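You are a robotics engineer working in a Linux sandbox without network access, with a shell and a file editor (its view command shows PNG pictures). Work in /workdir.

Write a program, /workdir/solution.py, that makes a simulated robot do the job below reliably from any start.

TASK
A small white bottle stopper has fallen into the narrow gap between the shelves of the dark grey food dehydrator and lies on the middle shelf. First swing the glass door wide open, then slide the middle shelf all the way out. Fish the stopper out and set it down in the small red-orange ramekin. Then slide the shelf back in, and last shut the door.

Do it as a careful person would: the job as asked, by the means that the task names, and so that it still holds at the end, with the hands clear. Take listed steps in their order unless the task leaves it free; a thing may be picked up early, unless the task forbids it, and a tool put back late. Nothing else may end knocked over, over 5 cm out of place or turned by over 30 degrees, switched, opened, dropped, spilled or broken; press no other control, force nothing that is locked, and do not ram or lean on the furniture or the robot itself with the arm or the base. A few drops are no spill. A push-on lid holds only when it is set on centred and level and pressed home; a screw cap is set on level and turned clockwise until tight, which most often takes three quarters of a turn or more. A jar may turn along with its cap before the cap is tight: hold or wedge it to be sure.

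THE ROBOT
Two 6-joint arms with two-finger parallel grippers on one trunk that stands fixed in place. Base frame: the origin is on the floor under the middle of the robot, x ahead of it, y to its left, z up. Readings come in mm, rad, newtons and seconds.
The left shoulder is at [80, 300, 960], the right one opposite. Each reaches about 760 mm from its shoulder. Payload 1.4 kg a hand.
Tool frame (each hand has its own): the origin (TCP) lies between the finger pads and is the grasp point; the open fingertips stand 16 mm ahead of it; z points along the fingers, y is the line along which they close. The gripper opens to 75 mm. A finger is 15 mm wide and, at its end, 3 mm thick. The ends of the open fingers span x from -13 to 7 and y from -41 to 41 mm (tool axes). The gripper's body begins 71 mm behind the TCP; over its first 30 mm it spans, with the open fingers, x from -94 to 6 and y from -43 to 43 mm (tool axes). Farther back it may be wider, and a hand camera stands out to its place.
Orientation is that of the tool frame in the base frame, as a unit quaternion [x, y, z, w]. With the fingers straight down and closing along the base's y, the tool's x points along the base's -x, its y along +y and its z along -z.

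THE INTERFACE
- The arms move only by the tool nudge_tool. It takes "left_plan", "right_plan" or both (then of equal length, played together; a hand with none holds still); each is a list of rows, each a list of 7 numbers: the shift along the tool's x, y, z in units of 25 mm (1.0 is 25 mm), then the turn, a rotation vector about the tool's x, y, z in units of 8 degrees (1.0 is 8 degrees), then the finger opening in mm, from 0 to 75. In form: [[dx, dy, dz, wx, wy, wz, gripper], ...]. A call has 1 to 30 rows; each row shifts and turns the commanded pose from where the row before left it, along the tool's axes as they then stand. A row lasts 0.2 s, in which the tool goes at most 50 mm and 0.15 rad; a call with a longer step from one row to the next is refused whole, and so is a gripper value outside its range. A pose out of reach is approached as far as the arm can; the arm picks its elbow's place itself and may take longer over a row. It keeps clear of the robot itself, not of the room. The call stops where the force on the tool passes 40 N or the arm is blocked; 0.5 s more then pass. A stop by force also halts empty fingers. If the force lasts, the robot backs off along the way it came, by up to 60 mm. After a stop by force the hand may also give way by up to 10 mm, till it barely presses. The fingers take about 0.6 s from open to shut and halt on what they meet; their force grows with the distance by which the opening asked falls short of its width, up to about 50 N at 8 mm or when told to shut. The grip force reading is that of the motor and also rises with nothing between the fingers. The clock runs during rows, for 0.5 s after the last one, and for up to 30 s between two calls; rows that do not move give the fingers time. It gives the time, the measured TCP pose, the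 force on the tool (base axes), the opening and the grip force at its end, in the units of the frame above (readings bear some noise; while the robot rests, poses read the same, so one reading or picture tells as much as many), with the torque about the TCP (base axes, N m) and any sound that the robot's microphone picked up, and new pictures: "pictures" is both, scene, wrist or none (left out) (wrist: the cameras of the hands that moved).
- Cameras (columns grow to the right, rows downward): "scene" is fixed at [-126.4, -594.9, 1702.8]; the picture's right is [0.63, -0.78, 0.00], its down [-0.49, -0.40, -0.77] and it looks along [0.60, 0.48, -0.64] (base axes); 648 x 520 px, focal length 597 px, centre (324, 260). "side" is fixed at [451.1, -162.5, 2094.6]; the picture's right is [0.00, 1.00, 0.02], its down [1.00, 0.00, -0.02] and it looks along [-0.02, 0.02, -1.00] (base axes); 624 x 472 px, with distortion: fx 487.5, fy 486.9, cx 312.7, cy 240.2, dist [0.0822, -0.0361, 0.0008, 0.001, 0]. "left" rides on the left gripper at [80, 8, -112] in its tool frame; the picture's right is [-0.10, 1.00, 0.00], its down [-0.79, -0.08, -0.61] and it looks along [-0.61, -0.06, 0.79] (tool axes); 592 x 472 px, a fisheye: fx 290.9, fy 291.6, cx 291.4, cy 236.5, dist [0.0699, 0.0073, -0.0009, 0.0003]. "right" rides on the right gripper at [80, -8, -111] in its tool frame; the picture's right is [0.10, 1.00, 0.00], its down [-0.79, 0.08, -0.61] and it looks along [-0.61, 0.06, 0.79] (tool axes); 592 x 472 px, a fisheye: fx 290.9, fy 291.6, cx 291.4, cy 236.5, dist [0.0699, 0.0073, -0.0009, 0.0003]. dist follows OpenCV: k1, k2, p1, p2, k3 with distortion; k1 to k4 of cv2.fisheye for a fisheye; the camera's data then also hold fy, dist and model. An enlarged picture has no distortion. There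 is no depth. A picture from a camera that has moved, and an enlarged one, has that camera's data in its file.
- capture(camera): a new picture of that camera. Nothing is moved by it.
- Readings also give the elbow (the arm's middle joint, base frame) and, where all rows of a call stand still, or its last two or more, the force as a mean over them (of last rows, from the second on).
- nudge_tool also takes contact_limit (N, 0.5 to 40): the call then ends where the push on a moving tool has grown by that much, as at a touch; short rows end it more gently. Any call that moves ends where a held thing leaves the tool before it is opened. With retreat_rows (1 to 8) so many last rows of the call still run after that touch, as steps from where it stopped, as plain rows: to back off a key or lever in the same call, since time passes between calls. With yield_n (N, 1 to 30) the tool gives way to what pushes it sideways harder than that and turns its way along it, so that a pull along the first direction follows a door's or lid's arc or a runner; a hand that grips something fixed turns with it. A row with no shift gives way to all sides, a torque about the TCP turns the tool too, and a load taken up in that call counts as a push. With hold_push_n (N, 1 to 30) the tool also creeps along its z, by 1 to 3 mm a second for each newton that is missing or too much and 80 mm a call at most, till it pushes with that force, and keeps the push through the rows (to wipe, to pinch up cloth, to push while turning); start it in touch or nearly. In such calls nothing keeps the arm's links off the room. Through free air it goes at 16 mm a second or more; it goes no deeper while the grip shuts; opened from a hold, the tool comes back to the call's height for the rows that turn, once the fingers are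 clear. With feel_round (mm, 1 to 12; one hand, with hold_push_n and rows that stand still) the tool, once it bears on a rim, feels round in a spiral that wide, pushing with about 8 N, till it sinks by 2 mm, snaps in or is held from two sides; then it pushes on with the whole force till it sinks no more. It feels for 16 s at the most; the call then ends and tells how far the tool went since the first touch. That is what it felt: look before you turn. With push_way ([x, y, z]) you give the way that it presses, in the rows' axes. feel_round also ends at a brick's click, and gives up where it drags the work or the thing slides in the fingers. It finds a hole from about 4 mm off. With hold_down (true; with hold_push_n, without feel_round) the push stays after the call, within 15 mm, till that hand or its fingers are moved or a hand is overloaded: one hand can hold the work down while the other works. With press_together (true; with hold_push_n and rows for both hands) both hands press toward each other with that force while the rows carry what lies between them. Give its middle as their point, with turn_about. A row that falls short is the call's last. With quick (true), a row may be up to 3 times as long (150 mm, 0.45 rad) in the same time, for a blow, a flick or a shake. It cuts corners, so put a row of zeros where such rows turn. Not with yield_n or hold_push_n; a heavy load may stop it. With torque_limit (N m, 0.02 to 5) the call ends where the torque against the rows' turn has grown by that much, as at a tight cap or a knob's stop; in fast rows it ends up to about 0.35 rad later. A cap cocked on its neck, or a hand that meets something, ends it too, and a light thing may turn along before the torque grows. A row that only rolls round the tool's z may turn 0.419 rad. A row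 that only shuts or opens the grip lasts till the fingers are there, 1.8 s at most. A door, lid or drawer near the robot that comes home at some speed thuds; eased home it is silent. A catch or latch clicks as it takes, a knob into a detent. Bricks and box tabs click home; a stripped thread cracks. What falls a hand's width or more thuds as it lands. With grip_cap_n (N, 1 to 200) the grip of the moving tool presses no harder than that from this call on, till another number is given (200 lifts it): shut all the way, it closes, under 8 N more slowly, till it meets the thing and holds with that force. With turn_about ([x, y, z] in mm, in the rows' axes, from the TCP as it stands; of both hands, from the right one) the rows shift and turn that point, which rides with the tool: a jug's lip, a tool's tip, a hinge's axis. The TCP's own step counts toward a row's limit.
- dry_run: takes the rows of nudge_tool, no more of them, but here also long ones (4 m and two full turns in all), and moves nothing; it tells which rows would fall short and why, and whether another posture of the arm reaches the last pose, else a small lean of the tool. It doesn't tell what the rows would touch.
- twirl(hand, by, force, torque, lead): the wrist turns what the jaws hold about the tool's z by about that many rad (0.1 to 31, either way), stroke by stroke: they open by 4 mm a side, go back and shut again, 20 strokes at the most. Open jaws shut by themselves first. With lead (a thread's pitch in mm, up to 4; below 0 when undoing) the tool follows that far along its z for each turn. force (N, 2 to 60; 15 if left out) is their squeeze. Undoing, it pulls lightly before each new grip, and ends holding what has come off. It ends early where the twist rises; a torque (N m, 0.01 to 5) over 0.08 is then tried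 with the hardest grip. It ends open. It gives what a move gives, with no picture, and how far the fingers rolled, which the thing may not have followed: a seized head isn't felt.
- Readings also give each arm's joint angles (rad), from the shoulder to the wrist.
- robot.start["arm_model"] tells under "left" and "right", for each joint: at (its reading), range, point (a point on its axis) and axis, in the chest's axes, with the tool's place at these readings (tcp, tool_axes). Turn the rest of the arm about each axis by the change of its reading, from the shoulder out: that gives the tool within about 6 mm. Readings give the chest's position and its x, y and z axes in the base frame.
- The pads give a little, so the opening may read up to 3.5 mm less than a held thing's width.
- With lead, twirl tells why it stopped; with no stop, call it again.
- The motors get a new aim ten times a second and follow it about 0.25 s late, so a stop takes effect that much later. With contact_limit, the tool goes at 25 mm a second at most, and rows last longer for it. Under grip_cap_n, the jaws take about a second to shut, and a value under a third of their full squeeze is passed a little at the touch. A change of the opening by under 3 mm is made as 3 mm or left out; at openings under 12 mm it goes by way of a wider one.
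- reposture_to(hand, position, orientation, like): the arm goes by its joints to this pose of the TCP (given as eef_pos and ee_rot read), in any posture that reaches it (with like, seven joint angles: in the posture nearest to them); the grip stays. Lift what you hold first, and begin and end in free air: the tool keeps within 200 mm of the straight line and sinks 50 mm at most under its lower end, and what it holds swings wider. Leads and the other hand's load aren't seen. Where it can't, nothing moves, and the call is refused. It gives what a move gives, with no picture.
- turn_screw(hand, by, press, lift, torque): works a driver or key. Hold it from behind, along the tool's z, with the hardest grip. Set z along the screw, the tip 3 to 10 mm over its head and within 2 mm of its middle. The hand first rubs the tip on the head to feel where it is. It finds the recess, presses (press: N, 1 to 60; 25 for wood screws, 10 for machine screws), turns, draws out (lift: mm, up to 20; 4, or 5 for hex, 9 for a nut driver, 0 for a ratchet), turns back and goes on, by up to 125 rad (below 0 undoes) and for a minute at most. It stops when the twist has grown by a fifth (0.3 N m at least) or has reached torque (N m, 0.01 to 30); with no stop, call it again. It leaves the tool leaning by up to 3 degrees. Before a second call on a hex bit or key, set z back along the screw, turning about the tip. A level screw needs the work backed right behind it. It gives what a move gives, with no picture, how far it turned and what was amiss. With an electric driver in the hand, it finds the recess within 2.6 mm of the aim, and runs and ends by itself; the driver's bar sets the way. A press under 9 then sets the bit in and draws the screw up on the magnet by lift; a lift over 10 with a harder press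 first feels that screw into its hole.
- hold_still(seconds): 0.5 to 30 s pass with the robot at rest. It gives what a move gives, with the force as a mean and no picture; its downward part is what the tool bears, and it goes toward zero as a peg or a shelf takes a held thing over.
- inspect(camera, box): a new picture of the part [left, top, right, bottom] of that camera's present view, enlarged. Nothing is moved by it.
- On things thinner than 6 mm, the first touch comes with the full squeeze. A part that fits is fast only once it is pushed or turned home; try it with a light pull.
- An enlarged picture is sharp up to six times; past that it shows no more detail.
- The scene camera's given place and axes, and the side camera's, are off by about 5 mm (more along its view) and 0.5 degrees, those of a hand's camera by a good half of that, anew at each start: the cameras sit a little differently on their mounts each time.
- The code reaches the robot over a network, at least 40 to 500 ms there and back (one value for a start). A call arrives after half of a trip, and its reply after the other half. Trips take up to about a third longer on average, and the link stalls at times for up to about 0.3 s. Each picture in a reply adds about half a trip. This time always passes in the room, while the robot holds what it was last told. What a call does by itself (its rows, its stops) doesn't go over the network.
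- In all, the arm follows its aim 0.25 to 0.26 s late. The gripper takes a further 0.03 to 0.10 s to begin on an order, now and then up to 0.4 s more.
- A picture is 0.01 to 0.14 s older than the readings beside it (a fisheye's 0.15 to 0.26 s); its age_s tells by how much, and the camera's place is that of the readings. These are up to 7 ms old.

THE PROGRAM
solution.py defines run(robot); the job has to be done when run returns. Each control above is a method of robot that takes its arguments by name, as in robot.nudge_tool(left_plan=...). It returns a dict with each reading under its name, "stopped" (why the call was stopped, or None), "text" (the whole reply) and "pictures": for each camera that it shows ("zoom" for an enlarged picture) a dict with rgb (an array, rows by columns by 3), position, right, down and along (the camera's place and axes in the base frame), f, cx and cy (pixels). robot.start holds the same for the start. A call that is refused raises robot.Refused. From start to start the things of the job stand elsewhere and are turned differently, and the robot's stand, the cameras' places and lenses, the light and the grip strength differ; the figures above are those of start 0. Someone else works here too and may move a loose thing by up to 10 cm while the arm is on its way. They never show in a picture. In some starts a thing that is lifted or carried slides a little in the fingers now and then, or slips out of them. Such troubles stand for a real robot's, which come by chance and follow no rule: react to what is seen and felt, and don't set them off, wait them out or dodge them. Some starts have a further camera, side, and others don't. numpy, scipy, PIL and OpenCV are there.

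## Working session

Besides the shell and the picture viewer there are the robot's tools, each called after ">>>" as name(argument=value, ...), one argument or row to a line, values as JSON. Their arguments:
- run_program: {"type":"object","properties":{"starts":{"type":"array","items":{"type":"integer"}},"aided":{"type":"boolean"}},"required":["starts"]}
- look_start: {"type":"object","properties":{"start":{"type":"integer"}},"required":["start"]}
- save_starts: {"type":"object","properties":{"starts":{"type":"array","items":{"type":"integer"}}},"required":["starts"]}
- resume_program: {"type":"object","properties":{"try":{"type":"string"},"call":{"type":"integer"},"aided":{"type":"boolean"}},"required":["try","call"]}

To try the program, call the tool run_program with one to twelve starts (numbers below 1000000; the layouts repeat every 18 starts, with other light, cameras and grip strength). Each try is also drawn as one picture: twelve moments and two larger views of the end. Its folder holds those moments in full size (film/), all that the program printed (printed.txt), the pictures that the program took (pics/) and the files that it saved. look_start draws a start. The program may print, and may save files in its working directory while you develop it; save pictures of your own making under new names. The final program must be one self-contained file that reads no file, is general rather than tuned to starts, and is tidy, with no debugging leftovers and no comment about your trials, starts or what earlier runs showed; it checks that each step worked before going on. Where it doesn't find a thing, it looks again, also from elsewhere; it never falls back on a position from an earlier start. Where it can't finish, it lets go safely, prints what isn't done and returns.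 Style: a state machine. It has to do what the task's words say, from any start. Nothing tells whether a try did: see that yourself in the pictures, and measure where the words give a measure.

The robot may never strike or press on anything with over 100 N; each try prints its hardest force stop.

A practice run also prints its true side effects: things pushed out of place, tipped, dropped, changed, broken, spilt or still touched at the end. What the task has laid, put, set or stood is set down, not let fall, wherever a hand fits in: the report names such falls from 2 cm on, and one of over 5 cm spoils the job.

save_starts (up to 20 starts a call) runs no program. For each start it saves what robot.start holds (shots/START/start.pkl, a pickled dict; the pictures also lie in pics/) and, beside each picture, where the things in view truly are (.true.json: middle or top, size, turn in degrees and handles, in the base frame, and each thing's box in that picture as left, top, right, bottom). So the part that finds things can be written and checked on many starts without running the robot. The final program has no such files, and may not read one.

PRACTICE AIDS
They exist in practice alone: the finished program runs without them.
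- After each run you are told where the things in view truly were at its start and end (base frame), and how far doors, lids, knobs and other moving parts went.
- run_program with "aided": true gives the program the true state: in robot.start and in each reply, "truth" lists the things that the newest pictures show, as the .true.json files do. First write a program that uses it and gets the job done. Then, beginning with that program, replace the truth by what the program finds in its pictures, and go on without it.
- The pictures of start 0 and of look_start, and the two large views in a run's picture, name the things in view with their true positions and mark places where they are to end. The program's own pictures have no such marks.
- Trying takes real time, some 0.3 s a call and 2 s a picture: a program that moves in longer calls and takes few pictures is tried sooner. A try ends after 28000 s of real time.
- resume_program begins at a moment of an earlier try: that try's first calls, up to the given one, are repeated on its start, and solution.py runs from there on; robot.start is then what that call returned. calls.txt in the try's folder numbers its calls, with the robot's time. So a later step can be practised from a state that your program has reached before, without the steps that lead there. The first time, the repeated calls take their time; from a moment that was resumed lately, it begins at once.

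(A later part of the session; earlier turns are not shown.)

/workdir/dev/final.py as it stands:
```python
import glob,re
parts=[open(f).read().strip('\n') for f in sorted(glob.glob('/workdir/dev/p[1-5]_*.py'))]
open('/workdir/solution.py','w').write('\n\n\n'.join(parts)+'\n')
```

```bash
cd /workdir && sed -n 860,1310p solution.py
```

```text
    def on_shelf(self, point):
        return self.dryer.local(point)[2] > SHELF_TOP - 30

    def room(self, pose, opening):
        """How far the right hand, but for its fingertips, would be from dehydrator and counter."""
        points = np.concatenate(hand_points("right", opening))
        points = self.dryer.local(pose.place(points[points[:, 2] < -15]))
        out = vec(self.shelf, 0, 0)
        return min(box_distance(points, WALLS[0], HEAD[1]), box_distance(points, *TAB - out),
                   box_distance(points, RAIL[0] - out, RAIL[1] + [200, 0, 0]),
                   box_distance(swung(points, -self.door), *GLASS), points[:, 2].min())

    def counter(self, point, radius, step):
        """Places at the counter's height around a point, but for those under the cabinet."""
        places = disc(vec(*point[:2], self.dryer.origin[2]), radius, step)
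        local = self.dryer.local(places)[:, :2]
        under = ((local > WALLS[0, :2] - 15) & (local < WALLS[1, :2] + 15)).all(1)
        return places[~under & (local[:, 0] > -200)]

    # looking

    def fixed_pictures(self):
        return [self.robot.capture(camera=name)["pictures"][name]
                for name in ("scene", "side") if name in self.robot.start["pictures"]]

    def look(self, hand, doubt=1.0, door=0.1, shelf=0.1):
        """Correct a hand, the door's angle and the shelf's place by that hand's picture.

        The arguments tell how unsure each of the three is. The glass door is hard to see from
        some sides, so its angle is only taken from a picture that shows it clearly.
        """
        pic, unsure = hand.picture(), vec(12, 12, 12, 3, 3, 3)
        home, spread = np.r_[np.zeros(6), self.door, self.shelf], np.r_[unsure * doubt, door, shelf]
        fit = fit_hand(pic, self.dryer, home, spread)
        if not shows_dryer(fit):
            shifts = np.r_[np.zeros((1, 8)), 30 * np.eye(3, 8), -30 * np.eye(3, 8)]
            fit = max((fit_hand(pic, self.dryer, home + shift, [*unsure * 1.3, door, shelf])
                       for shift in shifts), key=lambda fit: fit.quality)
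        if not shows_dryer(fit):
            raise Setback(f"the {hand.side} hand's camera doesn't make out the dehydrator")
        for view, travel in ((1, DOOR_TRAVEL), (2, SHELF_TRAVEL)):
            if spread[5 + view] > 1 and fit.evidence_of(view) < CLEAR_EVIDENCE:
                part = np.arange(8) == 5 + view
                near = np.where(part, travel / 25, np.r_[unsure / 10, 0.1, 0.1])
                other = max((fit_hand(pic, self.dryer, np.where(part, value, fit.x), near)
                             for value in np.linspace(0, travel, 12)), key=lambda fit: fit.evidence_of(view))
                if other.evidence_of(view) > max(fit.evidence_of(view) + 2, CLEAR_EVIDENCE):
                    fit = other
        hand.correct(fit.x[:3], fit.x[3:6])
        angle, self.shelf = np.clip(fit.x[6:], 0, (DOOR_TRAVEL, SHELF_TRAVEL))
        self.door_seen = fit.evidence_of(1) > CLEAR_EVIDENCE
        if self.door_seen:
            self.door = angle
        return corrected(pic, fit.x[:3], fit.x[3:6])

    def spot_stopper(self, near):
        """Look for the stopper on the shelf, or on the counter around a point; True if it is seen."""
        if self.on_shelf(near):
            places = grid(self.dryer, (25 - self.shelf, -275), (20, -20), SHELF_TOP, 3)
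            self.stopper = find_stopper(self.look(self.right, 0.5), places)
        else:
            self.stopper = find_fallen_stopper(self.right.picture(), self.counter(near, 220, 4))
        return self.stopper is not None

    def guess_ramekin(self, pics):
        """Where in reach the fixed cameras' pictures show a thing most like the ramekin, or None."""
        places = self.counter(self.right.shoulder, 880, 8)
        guesses = [guess for pic in pics for guess in ramekin_guesses(pic, places)]
        return max(guesses, key=lambda guess: guess[1])[0] if guesses else None

    def view_ramekin(self, near, *viewpoint):
        """Look for the ramekin around a point; gives the picture if it shows the ramekin, else None."""
        pose = self.facing(near, *viewpoint)
        if self.room(pose, 40) < 15:
            return None
        self.right.travel(pose)
        pic = self.right.picture()
        seen = find_ramekin(pic, disc(near, 180, 6))
        if seen is None:
            return None
        self.ramekin = seen
        return pic

    # getting about

    def cross_over(self, to_shelf):
        """Take the right hand round the cabinet's corner if it isn't on the wanted side of it."""
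        hand = self.right
        _, y, z = self.dryer.local(hand.pose.origin)
        if z < 150:
            hand.travel(hand.drawn_in(hand.pose.shifted((160 - z) * UP)))
        if to_shelf != (y > -300):
            hand.travel(self.at((-110, -375, 175), 10, 38))

    def let_go(self, pose):
        """Lower the stopper to a pose of the hand, open the fingers and lift them off."""
        hand = self.right
        hand.descend(pose)
        hand.grip(hand.opening + 12)
        hand.load = None
        hand.shift(yawed(hand.heading_to(pose.origin)) @ [-15, 0, 45], step=8)

    def recover(self, state):
        """After a setback, let go of all but the stopper and draw back; gives the state to go on with."""
        hand = self.left if state is State.SWING_DOOR else self.right
        if hand.load is not None and not 8 < hand.grip(0) < 36:
            hand.load = None
        if hand.load is None and hand.asked_opening == 0:
            hand.grip(min(hand.opening + 24, WIDE))
        hand.move(hand.pose.backed(50), step=12)
        if hand.load is not None:
            return State.CARRY
        if state is State.PULL_DOOR and self.door == 0:
            hand.move(hand.raised, opening=WIDE)
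            return State.SURVEY
        if state in (State.PICK, State.CARRY):
            return State.SEARCH
        return State.CHECK if state is State.PLACE else state

    def give_up(self):
        """Set a stopper that is still in the hand down where it was taken."""
        if self.right.load is not None:
            self.cross_over(self.on_shelf(self.picked_at.origin))
            self.right.travel(self.picked_at.shifted(35 * UP))
            self.let_go(self.picked_at)

    # the states

    def survey(self):
        """Raise the hands and find the dehydrator by the fixed cameras, or else by the right hand's."""
        pics = self.fixed_pictures()
        for hand in (self.left, self.right):
            hand.calibrate()
        for hand in (self.left, self.right):
            hand.travel(hand.raised)
        self.left.travel(Pose(self.left.shoulder + [140, 240, 190], tool_axes(50, 50)))
        self.dryer = find_dryer(pics)
        for aside, heading in ((100, 15), (180, 5)):
            if self.dryer is None:
                self.right.travel(Pose(self.right.shoulder + [320, aside, 100], tool_axes(heading, 25)))
                self.dryer = sight_dryer(self.right.picture())
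        if self.dryer is None:
            raise Setback("no camera shows the dehydrator")
        self.ramekin = self.guess_ramekin(pics)
        return State.PULL_DOOR

    def pull_door(self):
        """Take the handle with the right hand and draw the door part of the way open."""
        hand, radius = self.right, -BAR[1]
        hand.travel(self.viewpoint(State.PULL_DOOR, self.door, (150, 255, 125, 0, 25),
                                   (115, 300, 125, 10, 25)), opening=44)
        self.look(hand, 1.3, door=2 if self.door else 0.1)
        if np.linalg.norm(hand.offset[:2]) > MOST_OFFSET:  # the dehydrator itself stands elsewhere
            self.dryer, hand.offset = self.dryer.shifted(hand.offset * [-1, -1, 0]), hand.offset * UP
        if self.door > 25:
            return State.PUSH_DOOR
        hand.travel(self.at_door(self.door, 90, radius, 112, 0, 25))
        self.look(hand, 0.4)
        grasp = self.at_door(self.door, 35, radius, 112, 0, 25)
        hand.travel(grasp, step=12)
        hand.settle(grasp, 3)
        if not 5 < hand.grip(0) < 16:
            raise Setback("the door's handle isn't between the fingers")
        hand.move(*[self.at_door(angle, 31, radius, 112, 0, 25).shifted([-4, 0, 0])
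                    for angle in np.linspace(self.door + 2, 42, 21)])
        x, y, _ = self.dryer.local(hand.pose.origin)
        angle = np.degrees(np.arctan2(-x, -y) - np.arctan2(35, radius))
        self.door = max(angle, 0.1) if 5 < hand.opening < 16 else 0.1
        hand.grip(30)
        hand.shift(self.dryer.axes @ [-45, 0, 0], step=12)
        return State.PUSH_DOOR if self.door > 25 else State.PULL_DOOR

    def push_door(self):
        """Reach round the door's edge and push it from inside up to its stop."""
        hand = self.right
        if self.door < 70:
            if swung(self.dryer.local(hand.pose.origin), -self.door)[0] < 0:
                hand.travel(self.at_door(self.door, 45, 350, 125, 5, 35),
                            self.at_door(self.door, 0, 365, 130, 10, 35))
            hand.travel(self.at_door(self.door, -85, 360, 140, 25, 35), opening=0)
            self.look(hand, 0.6, door=4)
        if self.door < 25:
            return State.PULL_DOOR
        hand.travel(self.at_door(self.door, -85, 250, 140, 45, 22), opening=0)
        angles = np.linspace(self.door, DOOR_TRAVEL + 2, int(DOOR_TRAVEL - self.door) // 3 + 2)
        hand.move(*[self.at_door(angle, -23, 250, 140, np.interp(angle, (50, 110), (52, 62)), 22)
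                    for angle in angles])
        self.door = DOOR_TRAVEL - 1
        hand.travel(self.at_door(95, -50, 250, 140, 55, 25), self.at((-170, -170, 150), 40, 30), opening=52)
        self.look(hand, 0.6, door=4)
        if not self.door_seen:
            self.door = 0.1
            return State.PULL_DOOR
        return State.PULL_SHELF if self.door > DOOR_TRAVEL - 3 else State.PUSH_DOOR

    def slide_shelf(self, goal):
        """Take the middle shelf by its tab and slide it against a stop; True if it is seen there."""
        hand, way = self.right, self.dryer.axes[:, 0] * (1 if goal == 0 else -1)

        def grasp(out):
            return self.at(TAB.mean(0) - [out, 0, 0], 20, 0, 90)

        def clear_of_tab():
            out = self.shelf / SHELF_TRAVEL
            return grasp(self.shelf).backed(130 - 80 * out).shifted((15 + 70 * out) * UP)

        def to_go():
            return (grasp(goal).origin - hand.pose.origin) @ way

        hand.travel(clear_of_tab(), opening=52, grip_cap_n=200)
        self.look(hand)
        hand.travel(grasp(self.shelf).backed(45))
        self.look(hand, 0.3)
        hand.travel(grasp(self.shelf), step=10)
        hand.settle(grasp(self.shelf), 3)
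        if not 14 < hand.grip(0) < 26:
            raise Setback("the shelf's tab isn't between the fingers")
        if hand.shift(max(abs(goal - self.shelf) - 6, 1) * way, step=10):
            hand.lean(way, lambda gain: gain < 1.5 and to_go() < 5)
        self.shelf = abs(goal - np.clip(to_go(), 0, SHELF_TRAVEL))
        hand.move(hand.pose.shifted(4 * way), step=8)
        hand.grip(52)
        hand.travel(grasp(self.shelf).backed(45), step=12)
        hand.travel(clear_of_tab(), self.at((-170, -185, 200), 35, 35), opening=40)
        self.look(hand, door=3, shelf=3)
        return abs(self.shelf - goal) < 5

    def pull_shelf(self):
        return State.SEARCH if self.slide_shelf(SHELF_TRAVEL) else State.PULL_SHELF

    def search(self):
        """Look on the shelf and, once the stopper has been moved, on the counter, nearest place first."""
        hand, shelf = self.right, self.dryer.place(vec(-100, -150, SHELF_TOP))
        views = [(shelf, self.at((-170, -185, 200), 35, 35)), (shelf, self.at((-200, -240, 215), 25, 45))]
        if self.picked_at is not None:
            views += [(spot, self.facing(spot, 100, 155, 55)) for spot in self.dryer.place(COUNTER_SPOTS)]
            views.sort(key=lambda view: np.linalg.norm((view[0] - hand.pose.origin)[:2]))
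        for spot, pose in views:
            self.cross_over(self.on_shelf(spot))
            hand.travel(pose, opening=40)
            if self.spot_stopper(spot):
                return State.PICK
        raise Setback("the stopper isn't to be seen")

    def grasp_pose(self):
        """Where the hand takes the stopper: by its stem if it stands upright, else round its body."""
        hand, place = self.right, self.stopper.origin
        if self.on_shelf(place):
            pitches, lifts = (45, 40, 35, 30, 25), (0,)
        else:
            pitches, lifts = (70, 60, 50, 42), (0, 50, 100)
        for pitch, swing in itertools.product(pitches, (0, -15, -30, 15, 30)):
            grasp = self.grasp_with(tool_axes(hand.heading_to(place) + 5 + swing, pitch))
            if (all(self.room(grasp.shifted(lift * UP), self.gape) > 6 for lift in lifts)
                    and hand.reaches(grasp.shifted(25 * UP).backed(15))):
                return grasp
        raise Setback("the stopper lies out of reach")

    @property
    def upright(self):
        return self.stopper.axes[2, 2] > 0.8

    @property
    def gape(self):
        """How far the fingers open for the stopper."""
        return 40 if self.upright else 56

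    def grasp_with(self, axes):
        """The pose in which a hand turned to `axes` has the stopper between its fingertips."""
        height, in_hand = (24, vec(-1.5, 0, 9)) if self.upright else (6, vec(0, 0, 8))
        return Pose(self.stopper.place(height * UP) - axes @ in_hand, axes)

    def pick(self):
        """Look at the stopper from close by and again between the fingers, then grip and lift it."""
        hand = self.right
        for _ in range(3):
            grasp, before = self.grasp_pose(), self.stopper.origin
            hand.travel(grasp.shifted(25 * UP).backed(15), opening=self.gape, step=20)
            if not self.spot_stopper(before):
                raise Setback("the stopper is lost from view")
            if np.linalg.norm(self.stopper.origin - before) < 15:
                break
        else:
            raise Setback("the stopper isn't where it was seen")
        grasp = Pose(self.grasp_with(hand.pose.axes).origin, grasp.axes)
        hand.travel(grasp.shifted(2 * UP), opening=self.gape, step=8)
        hand.settle(grasp, 1.5)
        seen, fit = fit_stopper(hand.picture(), self.stopper, (3, 3, 2, 1, 1, 0.01))
        if fit.quality > 0.5:
            self.stopper = seen
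        hand.settle(self.grasp_with(hand.pose.axes), 1.5)
        self.picked_at = hand.pose
        hand.load = Pose(hand.pose.local(self.stopper.origin), hand.pose.axes.T @ self.stopper.axes)
        if hand.grip(0, grip_cap_n=20) > 19 and self.upright:
            hand.load = None
            raise Setback("the fingers have shut on the stopper's body, not its stem")
        hand.shift(yawed(hand.heading_to(grasp.origin)) @ [-15, 0, 42], step=10)
        if not 8 < hand.opening < 36:
            raise Setback("the stopper isn't between the fingers")
        return State.CARRY

    def ramekin_spots(self):
        """Places to look for the ramekin: where it was last seen, where it seems to be, and all along."""
        yield self.ramekin
        yield self.guess_ramekin(self.fixed_pictures())
        yield from self.dryer.place(COUNTER_SPOTS[1:] + [80, 0, 0])

    def carry(self):
        """Bring the stopper beside the cabinet, and find the ramekin and what lies before it."""
        self.cross_over(False)
        for spot in self.ramekin_spots():
            pic = None if spot is None else self.view_ramekin(spot, 220, 160, 31)
            if pic is not None:
                approach = grid(Pose(self.ramekin, np.eye(3)), (-260, -200), (0, 200), 0, 10)
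                self.clutter = find_clutter(pic, approach)
                return State.PLACE
        raise Setback("no camera shows the ramekin")

    def lowered(self, pose):
        """The pose moved up or down to where the stopper touches the ramekin or the hand nearly does."""
        fingers, rest = hand_points("right", self.right.opening + 10)
        stopper = self.right.load.place(np.concatenate([surface(part) for part in STOPPER]))
        lifts = []
        for points, margin in ((fingers, 3.5), (rest, 5), (stopper, -1)):
            points = pose.place(points)
            radius = np.linalg.norm((points - self.ramekin)[:, :2], axis=1)
            ground = np.interp(radius, (20, 30, 37, 40, 49, 50), (10, 14, 24, 43, 43, 0))
            near = np.linalg.norm((points[:, None] - self.clutter)[..., :2], axis=2) < 15
            ground = np.where(near.any(1) & (radius > 90), 19, ground)
            lifts.append((self.ramekin[2] + ground + margin - points[:, 2]).max())
        return pose.shifted(max(lifts) * UP)

    def over_ramekin(self, heading, pitch, roll, short):
        """A pose that holds the stopper in the ramekin's mouth, `short` of its middle."""
        axes = tool_axes(heading, pitch, roll)
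        middle = self.ramekin + yawed(heading) @ [-short, 0, 35]
        return Pose(middle - axes @ self.right.load.place(8 * UP), axes)

    def release_pose(self):
        """The steepest pose in reach that holds the stopper as low in the ramekin as can be."""
        hand = self.right
        heading = next((heading for heading in hand.heading_to(self.ramekin) + np.arange(0, 30, 6)
                        if self.room(self.over_ramekin(heading, 25, 0, 0).shifted(40 * UP), 30) > 12), None)
        ladder = ((40, 0), (35, 0), (31, 0), (28, 2), (26, 5), (24, 7), (22, 9), (20, 11), (18, 13),
                  (15, 14), (12, 15), (8, 17), (4, 20))
        for pitch, short in ladder if heading is not None else ():
            pose = min((self.lowered(self.over_ramekin(heading, pitch, roll, short))
                        for roll in (0, -10, 10, -20, 20, -30, 30, -40, 40)),
                       key=lambda pose: round(pose.origin[2] / 2))
            if hand.reaches(pose):
                return pose
        raise Setback("the ramekin stands out of reach")

    def place(self):
        """Look at the ramekin from close by and again from over its rim, then lower the stopper into it."""
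        hand = self.right
        if self.view_ramekin(self.ramekin, 100, 125, 26) is None:
            raise Setback("the ramekin isn't where it was seen")
        pose, before = self.release_pose(), self.ramekin
        rise = max(18, before[2] + 88 - pose.origin[2])
        hand.travel(pose.shifted(yawed(hand.heading_to(before)) @ [-rise / 4, 0, rise]), step=15)
        seen, fit = fit_ramekin(hand.picture(), before, (3, 5, 6))
        if fit.quality_of(0) < 0.35 or np.linalg.norm((seen.origin - before)[:2]) > 15:
            raise Setback("the ramekin isn't under the stopper")
        if hand.opening < 8:
            raise Setback("the stopper has left the fingers")
        self.ramekin = seen.origin
        self.let_go(self.lowered(Pose(pose.origin + seen.origin - before, hand.pose.axes)))
        return State.CHECK

    def check(self):
        """Look down into the ramekin with the hand rolled on its side, if need be from a second place."""
        for height, aside in ((185, 45), (150, 85)):
            pic = self.view_ramekin(self.ramekin, 70, height, 22, aside, -90)
            if pic is not None and holds_stopper(pic, self.ramekin):
                return State.PUSH_SHELF
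        return State.SEARCH

    def push_shelf(self):
        self.cross_over(True)
        self.right.travel(self.at((-170, -185, 200), 35, 35))
        self.look(self.right, shelf=3)
        return State.SWING_DOOR if self.slide_shelf(0.0) else State.PUSH_SHELF

    def swing_door(self):
        """Push the door from outside with the left hand until the right one can take over."""
        hand = self.left

        def touch(angle, out=4):
            return self.at_door(angle, out, 245, 200, *(np.interp(angle, (30, 110), ends)
                                                        for ends in ((-45, -58), (20, 28)))).backed(TIP)

        self.right.travel(self.at((-200, -420, 210), 15, 35))
        hand.travel(self.viewpoint(State.SWING_DOOR, max(self.door, 75), (130, 250, 210, -30, 30),
                                   (170, 200, 220, -35, 30)), opening=0)
        self.look(hand, 1.3, door=2)
        hand.travel(touch(self.door, 30))
        hand.move(*[touch(angle) for angle in np.linspace(self.door, HANDOVER, 28)])
        self.door = HANDOVER
        hand.travel(touch(40, 40), self.at_door(75, 60, 250, 220, -45, 30))
        self.look(hand, 0.6, door=4)
        hand.travel(Pose(hand.shoulder + [200, 100, 200], tool_axes(0, 50)))
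        return State.SHUT_DOOR if self.door < HANDOVER + 15 else State.SWING_DOOR

    def shut_door(self):
        """Push the door on with the right hand and press it home until its catch takes."""
        hand = self.right

        def touch(angle, out=4):
            return self.at_door(angle, out, 262, 200, *(np.interp(angle, (0, 30), ends)
                                                        for ends in ((5, 10), (15, 22)))).backed(TIP)

        def gap():
            """From the fingertips to where the glass of the shut door lies."""
            return GLASS[0, 0] - self.dryer.local(hand.pose.place(TIP * UP))[0]

        hand.travel(self.viewpoint(State.SHUT_DOOR, max(self.door, HANDOVER), (70, 320, 200, 20, 30),
                                   (60, 375, 200, 25, 30)), opening=0)
        self.look(hand, 0.8, door=3)
        if self.door > HANDOVER + 15:
            return State.SWING_DOOR
        angles = np.linspace(max(self.door, HANDOVER), 3, 14)
        hand.travel(touch(angles[0], 30))
        hand.clicked = False
        if hand.move(*map(touch, angles)) and not hand.clicked:
            hand.lean(self.dryer.axes[:, 0], lambda _: hand.clicked or gap() < -8)
        home = hand.clicked or abs(gap()) < 5
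        self.door = 0.0 if home else np.degrees(max(gap(), 0) / 262)
        hand.travel(touch(self.door, 50), self.at((-150, -330, 170), 25, 30))
        self.look(hand, 0.6, door=2)
        return State.DONE if home and self.door < 3 else State.SHUT_DOOR


def run(robot):
    job, state = Job(robot), State.SURVEY
    while state is not State.DONE and job.visits[state] < MOST_VISITS:
        job.visits[state] += 1
        try:
            state = getattr(job, state.name.lower())()
        except (Setback, robot.Refused) as setback:
            print(f"Setback in trying to {state.value}: {setback}")
            with suppress(robot.Refused):
                state = job.recover(state)
    if state is State.DONE:
        print("The job is done.")
        return
    with suppress(Setback, robot.Refused):
        job.give_up()
    states = list(State)
    print("Not done: " + "; ".join(step.value for step in states[states.index(state):-1]) + ".")
```

```bash
cd /workdir && sed -i 's/def view_ramekin(self, near, \*viewpoint):/def view_ramekin(self, near, *stance):/; s/pose = self.facing(near, \*viewpoint)/pose = self.facing(near, *stance)/' dev/p5_job.py && python3 dev/final.py && python3 dev/lint.py solution.py && cp solution.py dev/final_032.py && md5sum solution.py && grep -n "stance)" solution.py; grep -nE "open\(|pickle|truth|imwrite|LOG|log\(" solution.py; for d in runs/031_*; do echo == $d; grep -iE "look|setback|done" $d/log.txt | head -40; done
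```

```text
undefined set()
unused {'swing_door', 'pick', 'shut_door', 'check', 'push_shelf', 'push_door', 'carry', 'pull_door', '__init__', 'pull_shelf', 'survey', '_', '__matmul__'}
attrs never read set()
long lines [] lines 1309
ff6d07a37ffec2a626e26ff66e388fcc  solution.py
61:    def backed(self, distance):
930:    def view_ramekin(self, near, *stance):
932:        pose = self.facing(near, *stance)
298:        light = np.log(brightness(pic))
301:        red, _, blue = np.log(cv2.GaussianBlur(pic["rgb"], (0, 0), 2).astype(np.float32) + 20).T
479:    light = np.log(cv2.GaussianBlur(pic["rgb"].astype(np.float32), (0, 0), 0.7) + 10)
== runs/031_start16
== runs/031_start180017
== runs/031_start4
== runs/031_start558011
```

```bash
cd /workdir && head -c 2500 runs/031_start16/log.txt; echo; cat runs/031_start16/printed.txt | head -20
```

```text
== State.SURVEY
1 capture {'camera': 'scene'} [0.0, 0.0, [747.0, -20.0, 1038.0], 0, [816.0, -400.0, 935.0]]
2 capture {'camera': 'side'} [0.0, 0.0, [747.0, -20.0, 1038.0], 0, [816.0, -400.0, 935.0]]
3 capture {'camera': 'left'} [0.0, 0.0, [747.0, -20.0, 1038.0], 0, [816.0, -400.0, 935.0]]
    camera_shift [-0.3 -0.6  2.5] 0.0s
4 capture {'camera': 'right'} [0.0, 0.0, [747.0, -20.0, 1038.0], 0, [816.0, -400.0, 935.0]]
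    camera_shift [ 4.9  0.5 -2. ] 0.0s
5 l 5 t 2.9 [398.7, 303.1, 1029.2] F [-1.9, 0.0, -3.2] g 75.1 0.0 [0.0, 0.0, [747.0, -20.0, 1038.0], 0, [816.0, -400.0, 935.0]] 
      at [ 398.7  303.1 1029.2] lag [-0.5  0.4  4.8] 
6 r 5 t 4.6 [395.2, -302.2, 1027.7] F [-2.8, -0.8, -2.9] g 75.1 0.0 [0.0, 0.0, [747.0, -20.0, 1038.0], 0, [816.0, -400.0, 935.0]] 
      at [ 395.2 -302.2 1027.7] lag [1.4 0.  6.3] 
7 l 11 t 7.5 [220.9, 537.6, 1149.8] F [1.9, 1.4, 3.1] g 75.1 0.0 [0.0, 0.0, [747.0, -20.0, 1038.0], 0, [816.0, -400.0, 935.0]] 
      at [ 220.9  537.6 1149.8] lag [-0.7  2.6  0.1] 
    find_dryer [685.5 128.7 912.6] 3.4s
== State.PULL_DOOR
8 r 8 t 12.5 [534.4, -126.9, 1042.9] F [-2.1, -2.0, 2.6] g 44.1 0.1 [0.0, 0.0, [747.0, -20.0, 1038.0], 0, [816.0, -400.0, 935.0]] 
      at [ 534.4 -126.9 1042.9] lag [ 0.8  0.8 -5.3] 
10 capture {'camera': 'right'} [0.0, 0.0, [747.0, -20.0, 1038.0], 0, [816.0, -400.0, 935.0]]
    fit_hand [-4.9  2.2  9.9  2.3 -1.5 -1.5 -0.   0. ] q 0.58 [0.54, 0.38, 0.74] 0.3s
11 r 5 t 16.4 [492.0, -126.5, 1063.1] F [3.5, 0.8, 3.2] g 44.1 0.1 [0.0, 0.0, [747.0, -20.0, 1038.0], 0, [816.0, -400.0, 935.0]] 
      at [ 492.  -126.5 1063.1] lag [-3.1 -0.3  0.6] 
12 r 8 t 18.7 [395.0, -301.4, 1034.6] F [-2.2, 1.3, -3.3] g 75.1 0.1 [0.0, 0.0, [747.0, -20.0, 1038.0], 0, [816.0, -400.0, 935.0]] 
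      at [ 395.  -301.4 1034.6] lag [ 1.6 -0.8 -0.6] 
== State.SURVEY
13 capture {'camera': 'scene'} [0.0, 0.0, [747.0, -20.0, 1038.0], 0, [816.0, -400.0, 935.0]]
14 capture {'camera': 'side'} [0.0, 0.0, [747.0, -20.0, 1038.0], 0, [816.0, -400.0, 935.0]]
15 capture {'camera': 'left'} [0.0, 0.0, [747.0, -20.0, 1038.0], 0, [816.0, -400.0, 935.0]]
    camera_shift [-0.7  0.1  1.9] 0.0s
16 capture {'camera': 'right'} [0.0, 0.0, [747.0, -20.0, 1038.0], 0, [816.0, -400.0, 935.0]]
    camera_shift [ 4.4  0.6 -1.5] 0.0s
17 l 11 t 22.8 [396.2, 306.3, 1035.4] F [-5.0, 0.4, -3.7] g 75.1 0.1 [0.0, 0.0, [747.0, -20.0, 1038.0], 0, [816.0, -400.0, 935.0]] 
      at [ 396.2  306.3 1035.4] lag [ 2.  -2.8 -1.4] 
18 r 1 t 23.7 [395.2, -301.6, 1034.7] F [-3.6, 0.7
Setback in trying to pull the door ajar: practice blindness
Setback in trying to swing the door back: practice blindness
Setback in trying to shut the door: practice blindness
The job is done.
```

>>> run_program(
  starts=[137701,248402,359103,461806,572509,683212,794915,805618,916321,27724,138427,249130],
)

```text
start 137701: the program ran to its end; ended at 192 s after 129 calls; force stops 0; side effects: none; picture: runs/032_start137701/film.png
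truly, at the start (base frame, mm): dehydrator door middle [586.0, -24.0, 1034.0], turned to 0.0 degrees (shut 0.0, open 110.0); middle drying tray middle [711.0, -20.0, 1024.0], slid to 0.0 (shut 0.0, open 180.0); bottle stopper middle [647.0, -20.0, 1038.0], turned 90.0 degrees; ramekin middle [785.0, -424.0, 935.0], turned 97.0 degrees; apple ring middle [506.0, -326.0, 928.0], turned -90.0 degrees; apple ring middle [506.0, -254.0, 928.0], turned -90.0 degrees; blue fruit board middle [542.0, -290.0, 919.0], turned -90.0 degrees; apple ring middle [578.0, -326.0, 928.0], turned -90.0 degrees; apple ring middle [578.0, -254.0, 928.0], turned -90.0 degrees; linen chest top drawer middle [607.0, 296.0, 768.0], slid to 0.0 (shut 0.0, open 400.0); bowl cabinet drawer middle [608.0, -221.0, 769.0], slid to 0.0 (shut 0.0, open 400.0); popcorn bowl middle [642.0, 310.0, 960.0], turned -90.0 degrees; smoothie glass middle [480.0, 630.0, 979.0], turned 90.0 degrees; linen chest second drawer middle [607.0, 296.0, 603.0], slid to -0.0 (shut 0.0, open 400.0)
truly, at the end (base frame, mm): dehydrator door middle [586.0, -24.0, 1034.0], turned to 0.0 degrees (shut 0.0, open 110.0); middle drying tray middle [711.0, -20.0, 1024.0], slid to 0.1 (shut 0.0, open 180.0); bottle stopper middle [786.0, -427.0, 933.0], turned 53.0 degrees; ramekin middle [785.0, -424.0, 935.0], turned 97.0 degrees; apple ring middle [506.0, -254.0, 928.0], turned -90.0 degrees; apple ring middle [506.0, -326.0, 928.0], turned -90.0 degrees; blue fruit board middle [542.0, -290.0, 919.0], turned -90.0 degrees; apple ring middle [578.0, -254.0, 928.0], turned -90.0 degrees; apple ring middle [578.0, -326.0, 928.0], turned -90.0 degrees; dehydrator power key middle [589.0, 30.0, 1171.0], slid to -0.0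 (shut 0.0, open 3.0); top drying tray middle [711.0, -20.0, 1084.0], slid to 0.0 (shut 0.0, open 180.0); bottom drying tray middle [711.0, -20.0, 964.0], slid to 0.0 (shut 0.0, open 180.0); bowl cabinet drawer middle [608.0, -221.0, 769.0], slid to 0.0 (shut 0.0, open 400.0); smoothie glass middle [480.0, 630.0, 979.0], turned 90.0 degrees; food dehydrator middle [742.0, -20.0, 1056.0], turned -90.0 degrees; popcorn bowl middle [642.0, 310.0, 960.0], turned -90.0 degrees
truly, parts that move: dehydrator door turns from 0 (shut) to 110 (open) degrees: 0 at the start, 0 to 110 on the way, 0 at the end; middle drying tray slides from 0 (shut) to 180 (open) mm: 0 at the start, 0 to 180 on the way, 0.1 at the end; linen chest top drawer slides from 0 (shut) to 400 (open) mm: 0 at the start, 0 to 0 on the way, 0 at the end; bowl cabinet drawer slides from 0 (shut) to 400 (open) mm: 0 at the start, 0 to 0 on the way, 0 at the end; linen chest second drawer slides from 0 (shut) to 400 (open) mm: -0 at the start, -0 to -0 on the way, -0 at the end; dehydrator power key slides from 0 (shut) to 3 (open) mm: -0 at the start, -0 to -0 on the way, -0 at the end; top drying tray slides from 0 (shut) to 180 (open) mm: 0 at the start, 0 to 0 on the way, 0 at the end; bottom drying tray slides from 0 (shut) to 180 (open) mm: 0 at the start, 0 to 0 on the way, 0 at the end
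The job is done.

start 248402: the program ran to its end; ended at 201 s after 129 calls; force stops 0; side effects: none; picture: runs/032_start248402/film.png
truly, at the start (base frame, mm): dehydrator door middle [586.0, -24.0, 1034.0], turned to 0.0 degrees (shut 0.0, open 110.0); middle drying tray middle [711.0, -20.0, 1024.0], slid to 0.0 (shut 0.0, open 180.0); bottle stopper middle [647.0, -20.0, 1038.0], turned 90.0 degrees; ramekin middle [796.0, -313.0, 935.0], turned -113.0 degrees; apple ring middle [506.0, -326.0, 928.0], turned -90.0 degrees; apple ring middle [506.0, -254.0, 928.0], turned -90.0 degrees; blue fruit board middle [542.0, -290.0, 919.0], turned -90.0 degrees; apple ring middle [578.0, -326.0, 928.0], turned -90.0 degrees; apple ring middle [578.0, -254.0, 928.0], turned -90.0 degrees; linen chest top drawer middle [607.0, 296.0, 768.0], slid to 0.0 (shut 0.0, open 400.0); bowl cabinet drawer middle [608.0, -221.0, 769.0], slid to 0.0 (shut 0.0, open 400.0); popcorn bowl middle [642.0, 310.0, 960.0], turned -90.0 degrees; smoothie glass middle [480.0, 630.0, 979.0], turned 90.0 degrees; linen chest second drawer middle [607.0, 296.0, 603.0], slid to -0.0 (shut 0.0, open 400.0)
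truly, at the end (base frame, mm): dehydrator door middle [586.0, -24.0, 1034.0], turned to -0.0 degrees (shut 0.0, open 110.0); middle drying tray middle [711.0, -20.0, 1024.0], slid to 0.0 (shut 0.0, open 180.0); bottle stopper middle [798.0, -317.0, 933.0], turned 73.0 degrees; ramekin middle [796.0, -313.0, 935.0], turned -113.0 degrees; apple ring middle [506.0, -254.0, 928.0], turned -90.0 degrees; apple ring middle [506.0, -326.0, 928.0], turned -90.0 degrees; blue fruit board middle [542.0, -290.0, 919.0], turned -90.0 degrees; apple ring middle [578.0, -254.0, 928.0], turned -90.0 degrees; apple ring middle [578.0, -326.0, 928.0], turned -90.0 degrees; dehydrator power key middle [589.0, 30.0, 1171.0], slid to -0.0 (shut 0.0, open 3.0); top drying tray middle [711.0, -20.0, 1084.0], slid to 0.0 (shut 0.0, open 180.0); smoothie glass middle [480.0, 630.0, 979.0], turned 90.0 degrees; bottom drying tray middle [711.0, -20.0, 964.0], slid to 0.0 (shut 0.0, open 180.0); bowl cabinet drawer middle [608.0, -221.0, 769.0], slid to 0.0 (shut 0.0, open 400.0); food dehydrator middle [742.0, -20.0, 1056.0], turned -90.0 degrees; popcorn bowl middle [642.0, 310.0, 960.0], turned -90.0 degrees
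truly, parts that move: dehydrator door turns from 0 (shut) to 110 (open) degrees: 0 at the start, 0 to 110 on the way, -0 at the end; middle drying tray slides from 0 (shut) to 180 (open) mm: 0 at the start, 0 to 180 on the way, 0 at the end; linen chest top drawer slides from 0 (shut) to 400 (open) mm: 0 at the start, 0 to 0 on the way, 0 at the end; bowl cabinet drawer slides from 0 (shut) to 400 (open) mm: 0 at the start, 0 to 0 on the way, 0 at the end; linen chest second drawer slides from 0 (shut) to 400 (open) mm: -0 at the start, -0 to -0 on the way, -0 at the end; dehydrator power key slides from 0 (shut) to 3 (open) mm: -0 at the start, -0 to -0 on the way, -0 at the end; top drying tray slides from 0 (shut) to 180 (open) mm: 0 at the start, 0 to 0 on the way, 0 at the end; bottom drying tray slides from 0 (shut) to 180 (open) mm: 0 at the start, 0 to 0 on the way, 0 at the end
The job is done.

start 359103: the program ran to its end; ended at 193 s after 125 calls; force stops 0; side effects: none; picture: runs/032_start359103/film.png
truly, at the start (base frame, mm): dehydrator door middle [636.0, -74.0, 1034.0], turned to 0.0 degrees (shut 0.0, open 110.0); middle drying tray middle [761.0, -70.0, 1024.0], slid to 0.0 (shut 0.0, open 180.0); bottle stopper middle [697.0, -70.0, 1038.0], turned 90.0 degrees; ramekin middle [767.0, -318.0, 935.0], turned 177.0 degrees; apple ring middle [556.0, -304.0, 928.0], turned -90.0 degrees; apple ring middle [556.0, -376.0, 928.0], turned -90.0 degrees; blue fruit board middle [592.0, -340.0, 919.0], turned -90.0 degrees; apple ring middle [628.0, -304.0, 928.0], turned -90.0 degrees; apple ring middle [628.0, -376.0, 928.0], turned -90.0 degrees; bowl cabinet drawer middle [658.0, -271.0, 769.0], slid to 0.0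 (shut 0.0, open 400.0); linen chest top drawer middle [657.0, 246.0, 768.0], slid to 0.0 (shut 0.0, open 400.0); popcorn bowl middle [692.0, 260.0, 960.0], turned -90.0 degrees; smoothie glass middle [530.0, 580.0, 979.0], turned 90.0 degrees; linen chest second drawer middle [657.0, 246.0, 603.0], slid to -0.0 (shut 0.0, open 400.0); frother start key middle [730.0, 540.0, 938.0], slid to -0.0 (shut 0.0, open 3.0); popper power key middle [816.0, 260.0, 974.0], slid to -0.0 (shut 0.0, open 3.0)
truly, at the end (base frame, mm): dehydrator door middle [636.0, -74.0, 1034.0], turned to -0.0 degrees (shut 0.0, open 110.0); middle drying tray middle [760.0, -70.0, 1024.0], slid to 0.9 (shut 0.0, open 180.0); bottle stopper middle [768.0, -318.0, 933.0], turned 74.0 degrees; ramekin middle [767.0, -318.0, 935.0], turned 177.0 degrees; apple ring middle [556.0, -304.0, 928.0], turned -90.0 degrees; apple ring middle [556.0, -376.0, 928.0], turned -90.0 degrees; blue fruit board middle [592.0, -340.0, 919.0], turned -90.0 degrees; apple ring middle [628.0, -304.0, 928.0], turned -90.0 degrees; apple ring middle [628.0, -376.0, 928.0], turned -90.0 degrees; dehydrator power key middle [639.0, -20.0, 1171.0], slid to -0.0 (shut 0.0, open 3.0); top drying tray middle [761.0, -70.0, 1084.0], slid to 0.0 (shut 0.0, open 180.0); bottom drying tray middle [761.0, -70.0, 964.0], slid to 0.0 (shut 0.0, open 180.0); bowl cabinet drawer middle [658.0, -271.0, 769.0], slid to 0.0 (shut 0.0, open 400.0); smoothie glass middle [530.0, 580.0, 979.0], turned 90.0 degrees; food dehydrator middle [792.0, -70.0, 1056.0], turned -90.0 degrees
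truly, parts that move: dehydrator door turns from 0 (shut) to 110 (open) degrees: 0 at the start, 0 to 110 on the way, -0 at the end; middle drying tray slides from 0 (shut) to 180 (open) mm: 0 at the start, 0 to 180 on the way, 0.9 at the end; bowl cabinet drawer slides from 0 (shut) to 400 (open) mm: 0 at the start, 0 to 0 on the way, 0 at the end; linen chest top drawer slides from 0 (shut) to 400 (open) mm: 0 at the start, 0 to 0 on the way, 0 at the end; linen chest second drawer slides from 0 (shut) to 400 (open) mm: -0 at the start, -0 to -0 on the way, -0 at the end; frother start key slides from 0 (shut) to 3 (open) mm: -0 at the start, -0 to -0 on the way, -0 at the end; popper power key slides from 0 (shut) to 3 (open) mm: -0 at the start, -0 to -0 on the way, -0 at the end; dehydrator power key slides from 0 (shut) to 3 (open) mm: -0 at the start, -0 to -0 on the way, -0 at the end
The job is done.

start 461806: the program ran to its end; ended at 188 s after 126 calls; force stops 0; side effects: none; picture: runs/032_start461806/film.png
truly, at the start (base frame, mm): dehydrator door middle [686.0, -24.0, 1034.0], turned to 0.0 degrees (shut 0.0, open 110.0); middle drying tray middle [811.0, -20.0, 1024.0], slid to 0.0 (shut 0.0, open 180.0); bottle stopper middle [747.0, -20.0, 1038.0], turned 90.0 degrees; ramekin middle [816.0, -400.0, 935.0], turned 179.0 degrees; apple ring middle [606.0, -326.0, 928.0], turned -90.0 degrees; apple ring middle [606.0, -254.0, 928.0], turned -90.0 degrees; blue fruit board middle [642.0, -290.0, 919.0], turned -90.0 degrees; apple ring middle [678.0, -326.0, 928.0], turned -90.0 degrees; apple ring middle [678.0, -254.0, 928.0], turned -90.0 degrees; linen chest top drawer middle [707.0, 296.0, 768.0], slid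 to 0.0 (shut 0.0, open 400.0); bowl cabinet drawer middle [708.0, -221.0, 769.0], slid to 0.0 (shut 0.0, open 400.0); popcorn bowl middle [742.0, 310.0, 960.0], turned -90.0 degrees; smoothie glass middle [580.0, 630.0, 979.0], turned 90.0 degrees; linen chest second drawer middle [707.0, 296.0, 603.0], slid to -0.0 (shut 0.0, open 400.0); strawberry middle [81.0, -594.0, 934.0], turned 46.0 degrees; berry bowl middle [70.0, -600.0, 932.0], turned -180.0 degrees
truly, at the end (base frame, mm): dehydrator door middle [686.0, -24.0, 1034.0], turned to -0.0 degrees (shut 0.0, open 110.0); middle drying tray middle [810.0, -20.0, 1024.0], slid to 0.8 (shut 0.0, open 180.0); bottle stopper middle [819.0, -403.0, 933.0], turned -69.0 degrees; ramekin middle [816.0, -400.0, 935.0], turned 179.0 degrees; apple ring middle [606.0, -254.0, 928.0], turned -90.0 degrees; apple ring middle [606.0, -326.0, 928.0], turned -90.0 degrees; blue fruit board middle [642.0, -290.0, 919.0], turned -90.0 degrees; apple ring middle [678.0, -254.0, 928.0], turned -90.0 degrees; apple ring middle [678.0, -326.0, 928.0], turned -90.0 degrees; dehydrator power key middle [689.0, 30.0, 1171.0], slid to -0.0 (shut 0.0, open 3.0); top drying tray middle [811.0, -20.0, 1084.0], slid to 0.0 (shut 0.0, open 180.0); bottom drying tray middle [811.0, -20.0, 964.0], slid to 0.0 (shut 0.0, open 180.0); bowl cabinet drawer middle [708.0, -221.0, 769.0], slid to 0.0 (shut 0.0, open 400.0); food dehydrator middle [842.0, -20.0, 1056.0], turned -90.0 degrees; smoothie glass middle [580.0, 630.0, 979.0], turned 90.0 degrees
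truly, parts that move: dehydrator door turns from 0 (shut) to 110 (open) degrees: 0 at the start, 0 to 110 on the way, -0 at the end; middle drying tray slides from 0 (shut) to 180 (open) mm: 0 at the start, 0 to 180 on the way, 0.8 at the end; linen chest top drawer slides from 0 (shut) to 400 (open) mm: 0 at the start, 0 to 0 on the way, 0 at the end; bowl cabinet drawer slides from 0 (shut) to 400 (open) mm: 0 at the start, 0 to 0 on the way, 0 at the end; linen chest second drawer slides from 0 (shut) to 400 (open) mm: -0 at the start, -0 to -0 on the way, -0 at the end; dehydrator power key slides from 0 (shut) to 3 (open) mm: -0 at the start, -0 to -0 on the way, -0 at the end; stand mixer beater turns from 0 (shut) to 180 (open) degrees: 0 at the start, 0 to 0 on the way, 0 at the end; top drying tray slides from 0 (shut) to 180 (open) mm: 0 at the start, 0 to 0 on the way, 0 at the end
The job is done.

start 572509: the program ran to its end; ended at 186 s after 123 calls; force stops 0; side effects: none; picture: runs/032_start572509/film.png
truly, at the start (base frame, mm): dehydrator door middle [586.0, -24.0, 1034.0], turned to 0.0 degrees (shut 0.0, open 110.0); middle drying tray middle [711.0, -20.0, 1024.0], slid to 0.0 (shut 0.0, open 180.0); bottle stopper middle [647.0, -20.0, 1038.0], turned 90.0 degrees; ramekin middle [785.0, -424.0, 935.0], turned 97.0 degrees; apple ring middle [506.0, -326.0, 928.0], turned -90.0 degrees; apple ring middle [506.0, -254.0, 928.0], turned -90.0 degrees; blue fruit board middle [542.0, -290.0, 919.0], turned -90.0 degrees; apple ring middle [578.0, -326.0, 928.0], turned -90.0 degrees; apple ring middle [578.0, -254.0, 928.0], turned -90.0 degrees; linen chest top drawer middle [607.0, 296.0, 768.0], slid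 to 0.0 (shut 0.0, open 400.0); bowl cabinet drawer middle [608.0, -221.0, 769.0], slid to 0.0 (shut 0.0, open 400.0); popcorn bowl middle [642.0, 310.0, 960.0], turned -90.0 degrees; smoothie glass middle [480.0, 630.0, 979.0], turned 90.0 degrees; linen chest second drawer middle [607.0, 296.0, 603.0], slid to -0.0 (shut 0.0, open 400.0); strawberry middle [-19.0, -594.0, 934.0], turned 46.0 degrees
truly, at the end (base frame, mm): dehydrator door middle [586.0, -24.0, 1034.0], turned to -0.0 degrees (shut 0.0, open 110.0); middle drying tray middle [711.0, -20.0, 1024.0], slid to 0.0 (shut 0.0, open 180.0); bottle stopper middle [785.0, -425.0, 933.0], turned -39.0 degrees; ramekin middle [785.0, -424.0, 935.0], turned 95.0 degrees; apple ring middle [506.0, -254.0, 928.0], turned -90.0 degrees; apple ring middle [506.0, -326.0, 928.0], turned -90.0 degrees; blue fruit board middle [542.0, -290.0, 919.0], turned -90.0 degrees; apple ring middle [578.0, -254.0, 928.0], turned -90.0 degrees; apple ring middle [578.0, -326.0, 928.0], turned -90.0 degrees; dehydrator power key middle [589.0, 30.0, 1171.0], slid to -0.0 (shut 0.0, open 3.0); top drying tray middle [711.0, -20.0, 1084.0], slid to 0.0 (shut 0.0, open 180.0); bottom drying tray middle [711.0, -20.0, 964.0], slid to 0.0 (shut 0.0, open 180.0); bowl cabinet drawer middle [608.0, -221.0, 769.0], slid to 0.0 (shut 0.0, open 400.0); smoothie glass middle [480.0, 630.0, 979.0], turned 90.0 degrees; food dehydrator middle [742.0, -20.0, 1056.0], turned -90.0 degrees; popcorn bowl middle [642.0, 310.0, 960.0], turned -90.0 degrees
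truly, parts that move: dehydrator door turns from 0 (shut) to 110 (open) degrees: 0 at the start, 0 to 110 on the way, -0 at the end; middle drying tray slides from 0 (shut) to 180 (open) mm: 0 at the start, 0 to 180 on the way, 0 at the end; linen chest top drawer slides from 0 (shut) to 400 (open) mm: 0 at the start, 0 to 0 on the way, 0 at the end; bowl cabinet drawer slides from 0 (shut) to 400 (open) mm: 0 at the start, 0 to 0 on the way, 0 at the end; linen chest second drawer slides from 0 (shut) to 400 (open) mm: -0 at the start, -0 to -0 on the way, -0 at the end; dehydrator power key slides from 0 (shut) to 3 (open) mm: -0 at the start, -0 to -0 on the way, -0 at the end; top drying tray slides from 0 (shut) to 180 (open) mm: 0 at the start, 0 to 0 on the way, 0 at the end; bottom drying tray slides from 0 (shut) to 180 (open) mm: 0 at the start, 0 to 0 on the way, 0 at the end
The job is done.

start 683212: the program ran to its end; ended at 208 s after 128 calls; force stops 0; side effects: none; picture: runs/032_start683212/film.png
truly, at the start (base frame, mm): dehydrator door middle [636.0, -74.0, 1034.0], turned to 0.0 degrees (shut 0.0, open 110.0); middle drying tray middle [761.0, -70.0, 1024.0], slid to 0.0 (shut 0.0, open 180.0); bottle stopper middle [697.0, -70.0, 1038.0], turned 90.0 degrees; ramekin middle [795.0, -441.0, 935.0], turned 116.0 degrees; apple ring middle [556.0, -304.0, 928.0], turned -90.0 degrees; apple ring middle [556.0, -376.0, 928.0], turned -90.0 degrees; blue fruit board middle [592.0, -340.0, 919.0], turned -90.0 degrees; apple ring middle [628.0, -304.0, 928.0], turned -90.0 degrees; apple ring middle [628.0, -376.0, 928.0], turned -90.0 degrees; bowl cabinet drawer middle [658.0, -271.0, 769.0], slid to 0.0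 (shut 0.0, open 400.0); linen chest top drawer middle [657.0, 246.0, 768.0], slid to 0.0 (shut 0.0, open 400.0); popcorn bowl middle [692.0, 260.0, 960.0], turned -90.0 degrees; smoothie glass middle [530.0, 580.0, 979.0], turned 90.0 degrees; linen chest second drawer middle [657.0, 246.0, 603.0], slid to -0.0 (shut 0.0, open 400.0); frother start key middle [730.0, 540.0, 938.0], slid to -0.0 (shut 0.0, open 3.0); kernel measuring cup middle [792.0, 120.0, 942.0], turned -90.0 degrees
truly, at the end (base frame, mm): dehydrator door middle [636.0, -74.0, 1034.0], turned to -0.0 degrees (shut 0.0, open 110.0); middle drying tray middle [761.0, -70.0, 1024.0], slid to 0.0 (shut 0.0, open 180.0); bottle stopper middle [788.0, -437.0, 933.0], turned 59.0 degrees; ramekin middle [795.0, -441.0, 935.0], turned 117.0 degrees; apple ring middle [556.0, -304.0, 928.0], turned -90.0 degrees; apple ring middle [556.0, -376.0, 928.0], turned -90.0 degrees; blue fruit board middle [592.0, -340.0, 919.0], turned -90.0 degrees; apple ring middle [628.0, -304.0, 928.0], turned -90.0 degrees; apple ring middle [628.0, -376.0, 928.0], turned -90.0 degrees; dehydrator power key middle [639.0, -20.0, 1171.0], slid to -0.0 (shut 0.0, open 3.0); top drying tray middle [761.0, -70.0, 1084.0], slid to 0.0 (shut 0.0, open 180.0); bottom drying tray middle [761.0, -70.0, 964.0], slid to 0.0 (shut 0.0, open 180.0); bowl cabinet drawer middle [658.0, -271.0, 769.0], slid to 0.0 (shut 0.0, open 400.0); smoothie glass middle [530.0, 580.0, 979.0], turned 90.0 degrees; food dehydrator middle [792.0, -70.0, 1056.0], turned -90.0 degrees
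truly, parts that move: dehydrator door turns from 0 (shut) to 110 (open) degrees: 0 at the start, 0 to 110 on the way, -0 at the end; middle drying tray slides from 0 (shut) to 180 (open) mm: 0 at the start, 0 to 180 on the way, 0 at the end; bowl cabinet drawer slides from 0 (shut) to 400 (open) mm: 0 at the start, 0 to 0 on the way, 0 at the end; linen chest top drawer slides from 0 (shut) to 400 (open) mm: 0 at the start, 0 to 0 on the way, 0 at the end; linen chest second drawer slides from 0 (shut) to 400 (open) mm: -0 at the start, -0 to -0 on the way, -0 at the end; frother start key slides from 0 (shut) to 3 (open) mm: -0 at the start, -0 to -0 on the way, -0 at the end; dehydrator power key slides from 0 (shut) to 3 (open) mm: -0 at the start, -0 to -0 on the way, -0 at the end; bottom drying tray slides from 0 (shut) to 180 (open) mm: 0 at the start, 0 to 0 on the way, 0 at the end
The job is done.

start 794915: the program ran to its end; ended at 185 s after 125 calls; force stops 0; side effects: none; picture: runs/032_start794915/film.png
truly, at the start (base frame, mm): dehydrator door middle [536.0, -174.0, 1034.0], turned to 0.0 degrees (shut 0.0, open 110.0); middle drying tray middle [661.0, -170.0, 1024.0], slid to 0.0 (shut 0.0, open 180.0); bottle stopper middle [597.0, -170.0, 1038.0], turned 90.0 degrees; ramekin middle [743.0, -518.0, 935.0], turned -117.0 degrees; apple ring middle [456.0, -404.0, 928.0], turned -90.0 degrees; apple ring middle [456.0, -476.0, 928.0], turned -90.0 degrees; blue fruit board middle [492.0, -440.0, 919.0], turned -90.0 degrees; apple ring middle [528.0, -404.0, 928.0], turned -90.0 degrees; apple ring middle [528.0, -476.0, 928.0], turned -90.0 degrees; smoothie glass middle [430.0, 480.0, 979.0], turned 90.0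 degrees; bowl cabinet drawer middle [558.0, -371.0, 769.0], slid to 0.0 (shut 0.0, open 400.0); linen chest top drawer middle [557.0, 146.0, 768.0], slid to 0.0 (shut 0.0, open 400.0); popcorn bowl middle [592.0, 160.0, 960.0], turned -90.0 degrees; frother start key middle [630.0, 440.0, 938.0], slid to -0.0 (shut 0.0, open 3.0); linen chest second drawer middle [557.0, 146.0, 603.0], slid to -0.0 (shut 0.0, open 400.0); bottom drying tray middle [661.0, -170.0, 964.0], slid to 0.0 (shut 0.0, open 180.0)
truly, at the end (base frame, mm): dehydrator door middle [536.0, -174.0, 1034.0], turned to -0.0 degrees (shut 0.0, open 110.0); middle drying tray middle [661.0, -170.0, 1024.0], slid to 0.0 (shut 0.0, open 180.0); bottle stopper middle [746.0, -515.0, 933.0], turned 48.0 degrees; ramekin middle [743.0, -518.0, 935.0], turned -117.0 degrees; apple ring middle [456.0, -404.0, 928.0], turned -90.0 degrees; apple ring middle [456.0, -476.0, 928.0], turned -90.0 degrees; blue fruit board middle [492.0, -440.0, 919.0], turned -90.0 degrees; apple ring middle [528.0, -404.0, 928.0], turned -90.0 degrees; smoothie glass middle [430.0, 480.0, 979.0], turned 90.0 degrees; apple ring middle [528.0, -476.0, 928.0], turned -90.0 degrees; dehydrator power key middle [539.0, -120.0, 1171.0], slid to -0.0 (shut 0.0, open 3.0); top drying tray middle [661.0, -170.0, 1084.0], slid to 0.0 (shut 0.0, open 180.0); bottom drying tray middle [661.0, -170.0, 964.0], slid to 0.0 (shut 0.0, open 180.0); bowl cabinet drawer middle [558.0, -371.0, 769.0], slid to 0.0 (shut 0.0, open 400.0); food dehydrator middle [692.0, -170.0, 1056.0], turned -90.0 degrees; frother start key middle [630.0, 440.0, 938.0], slid to -0.0 (shut 0.0, open 3.0)
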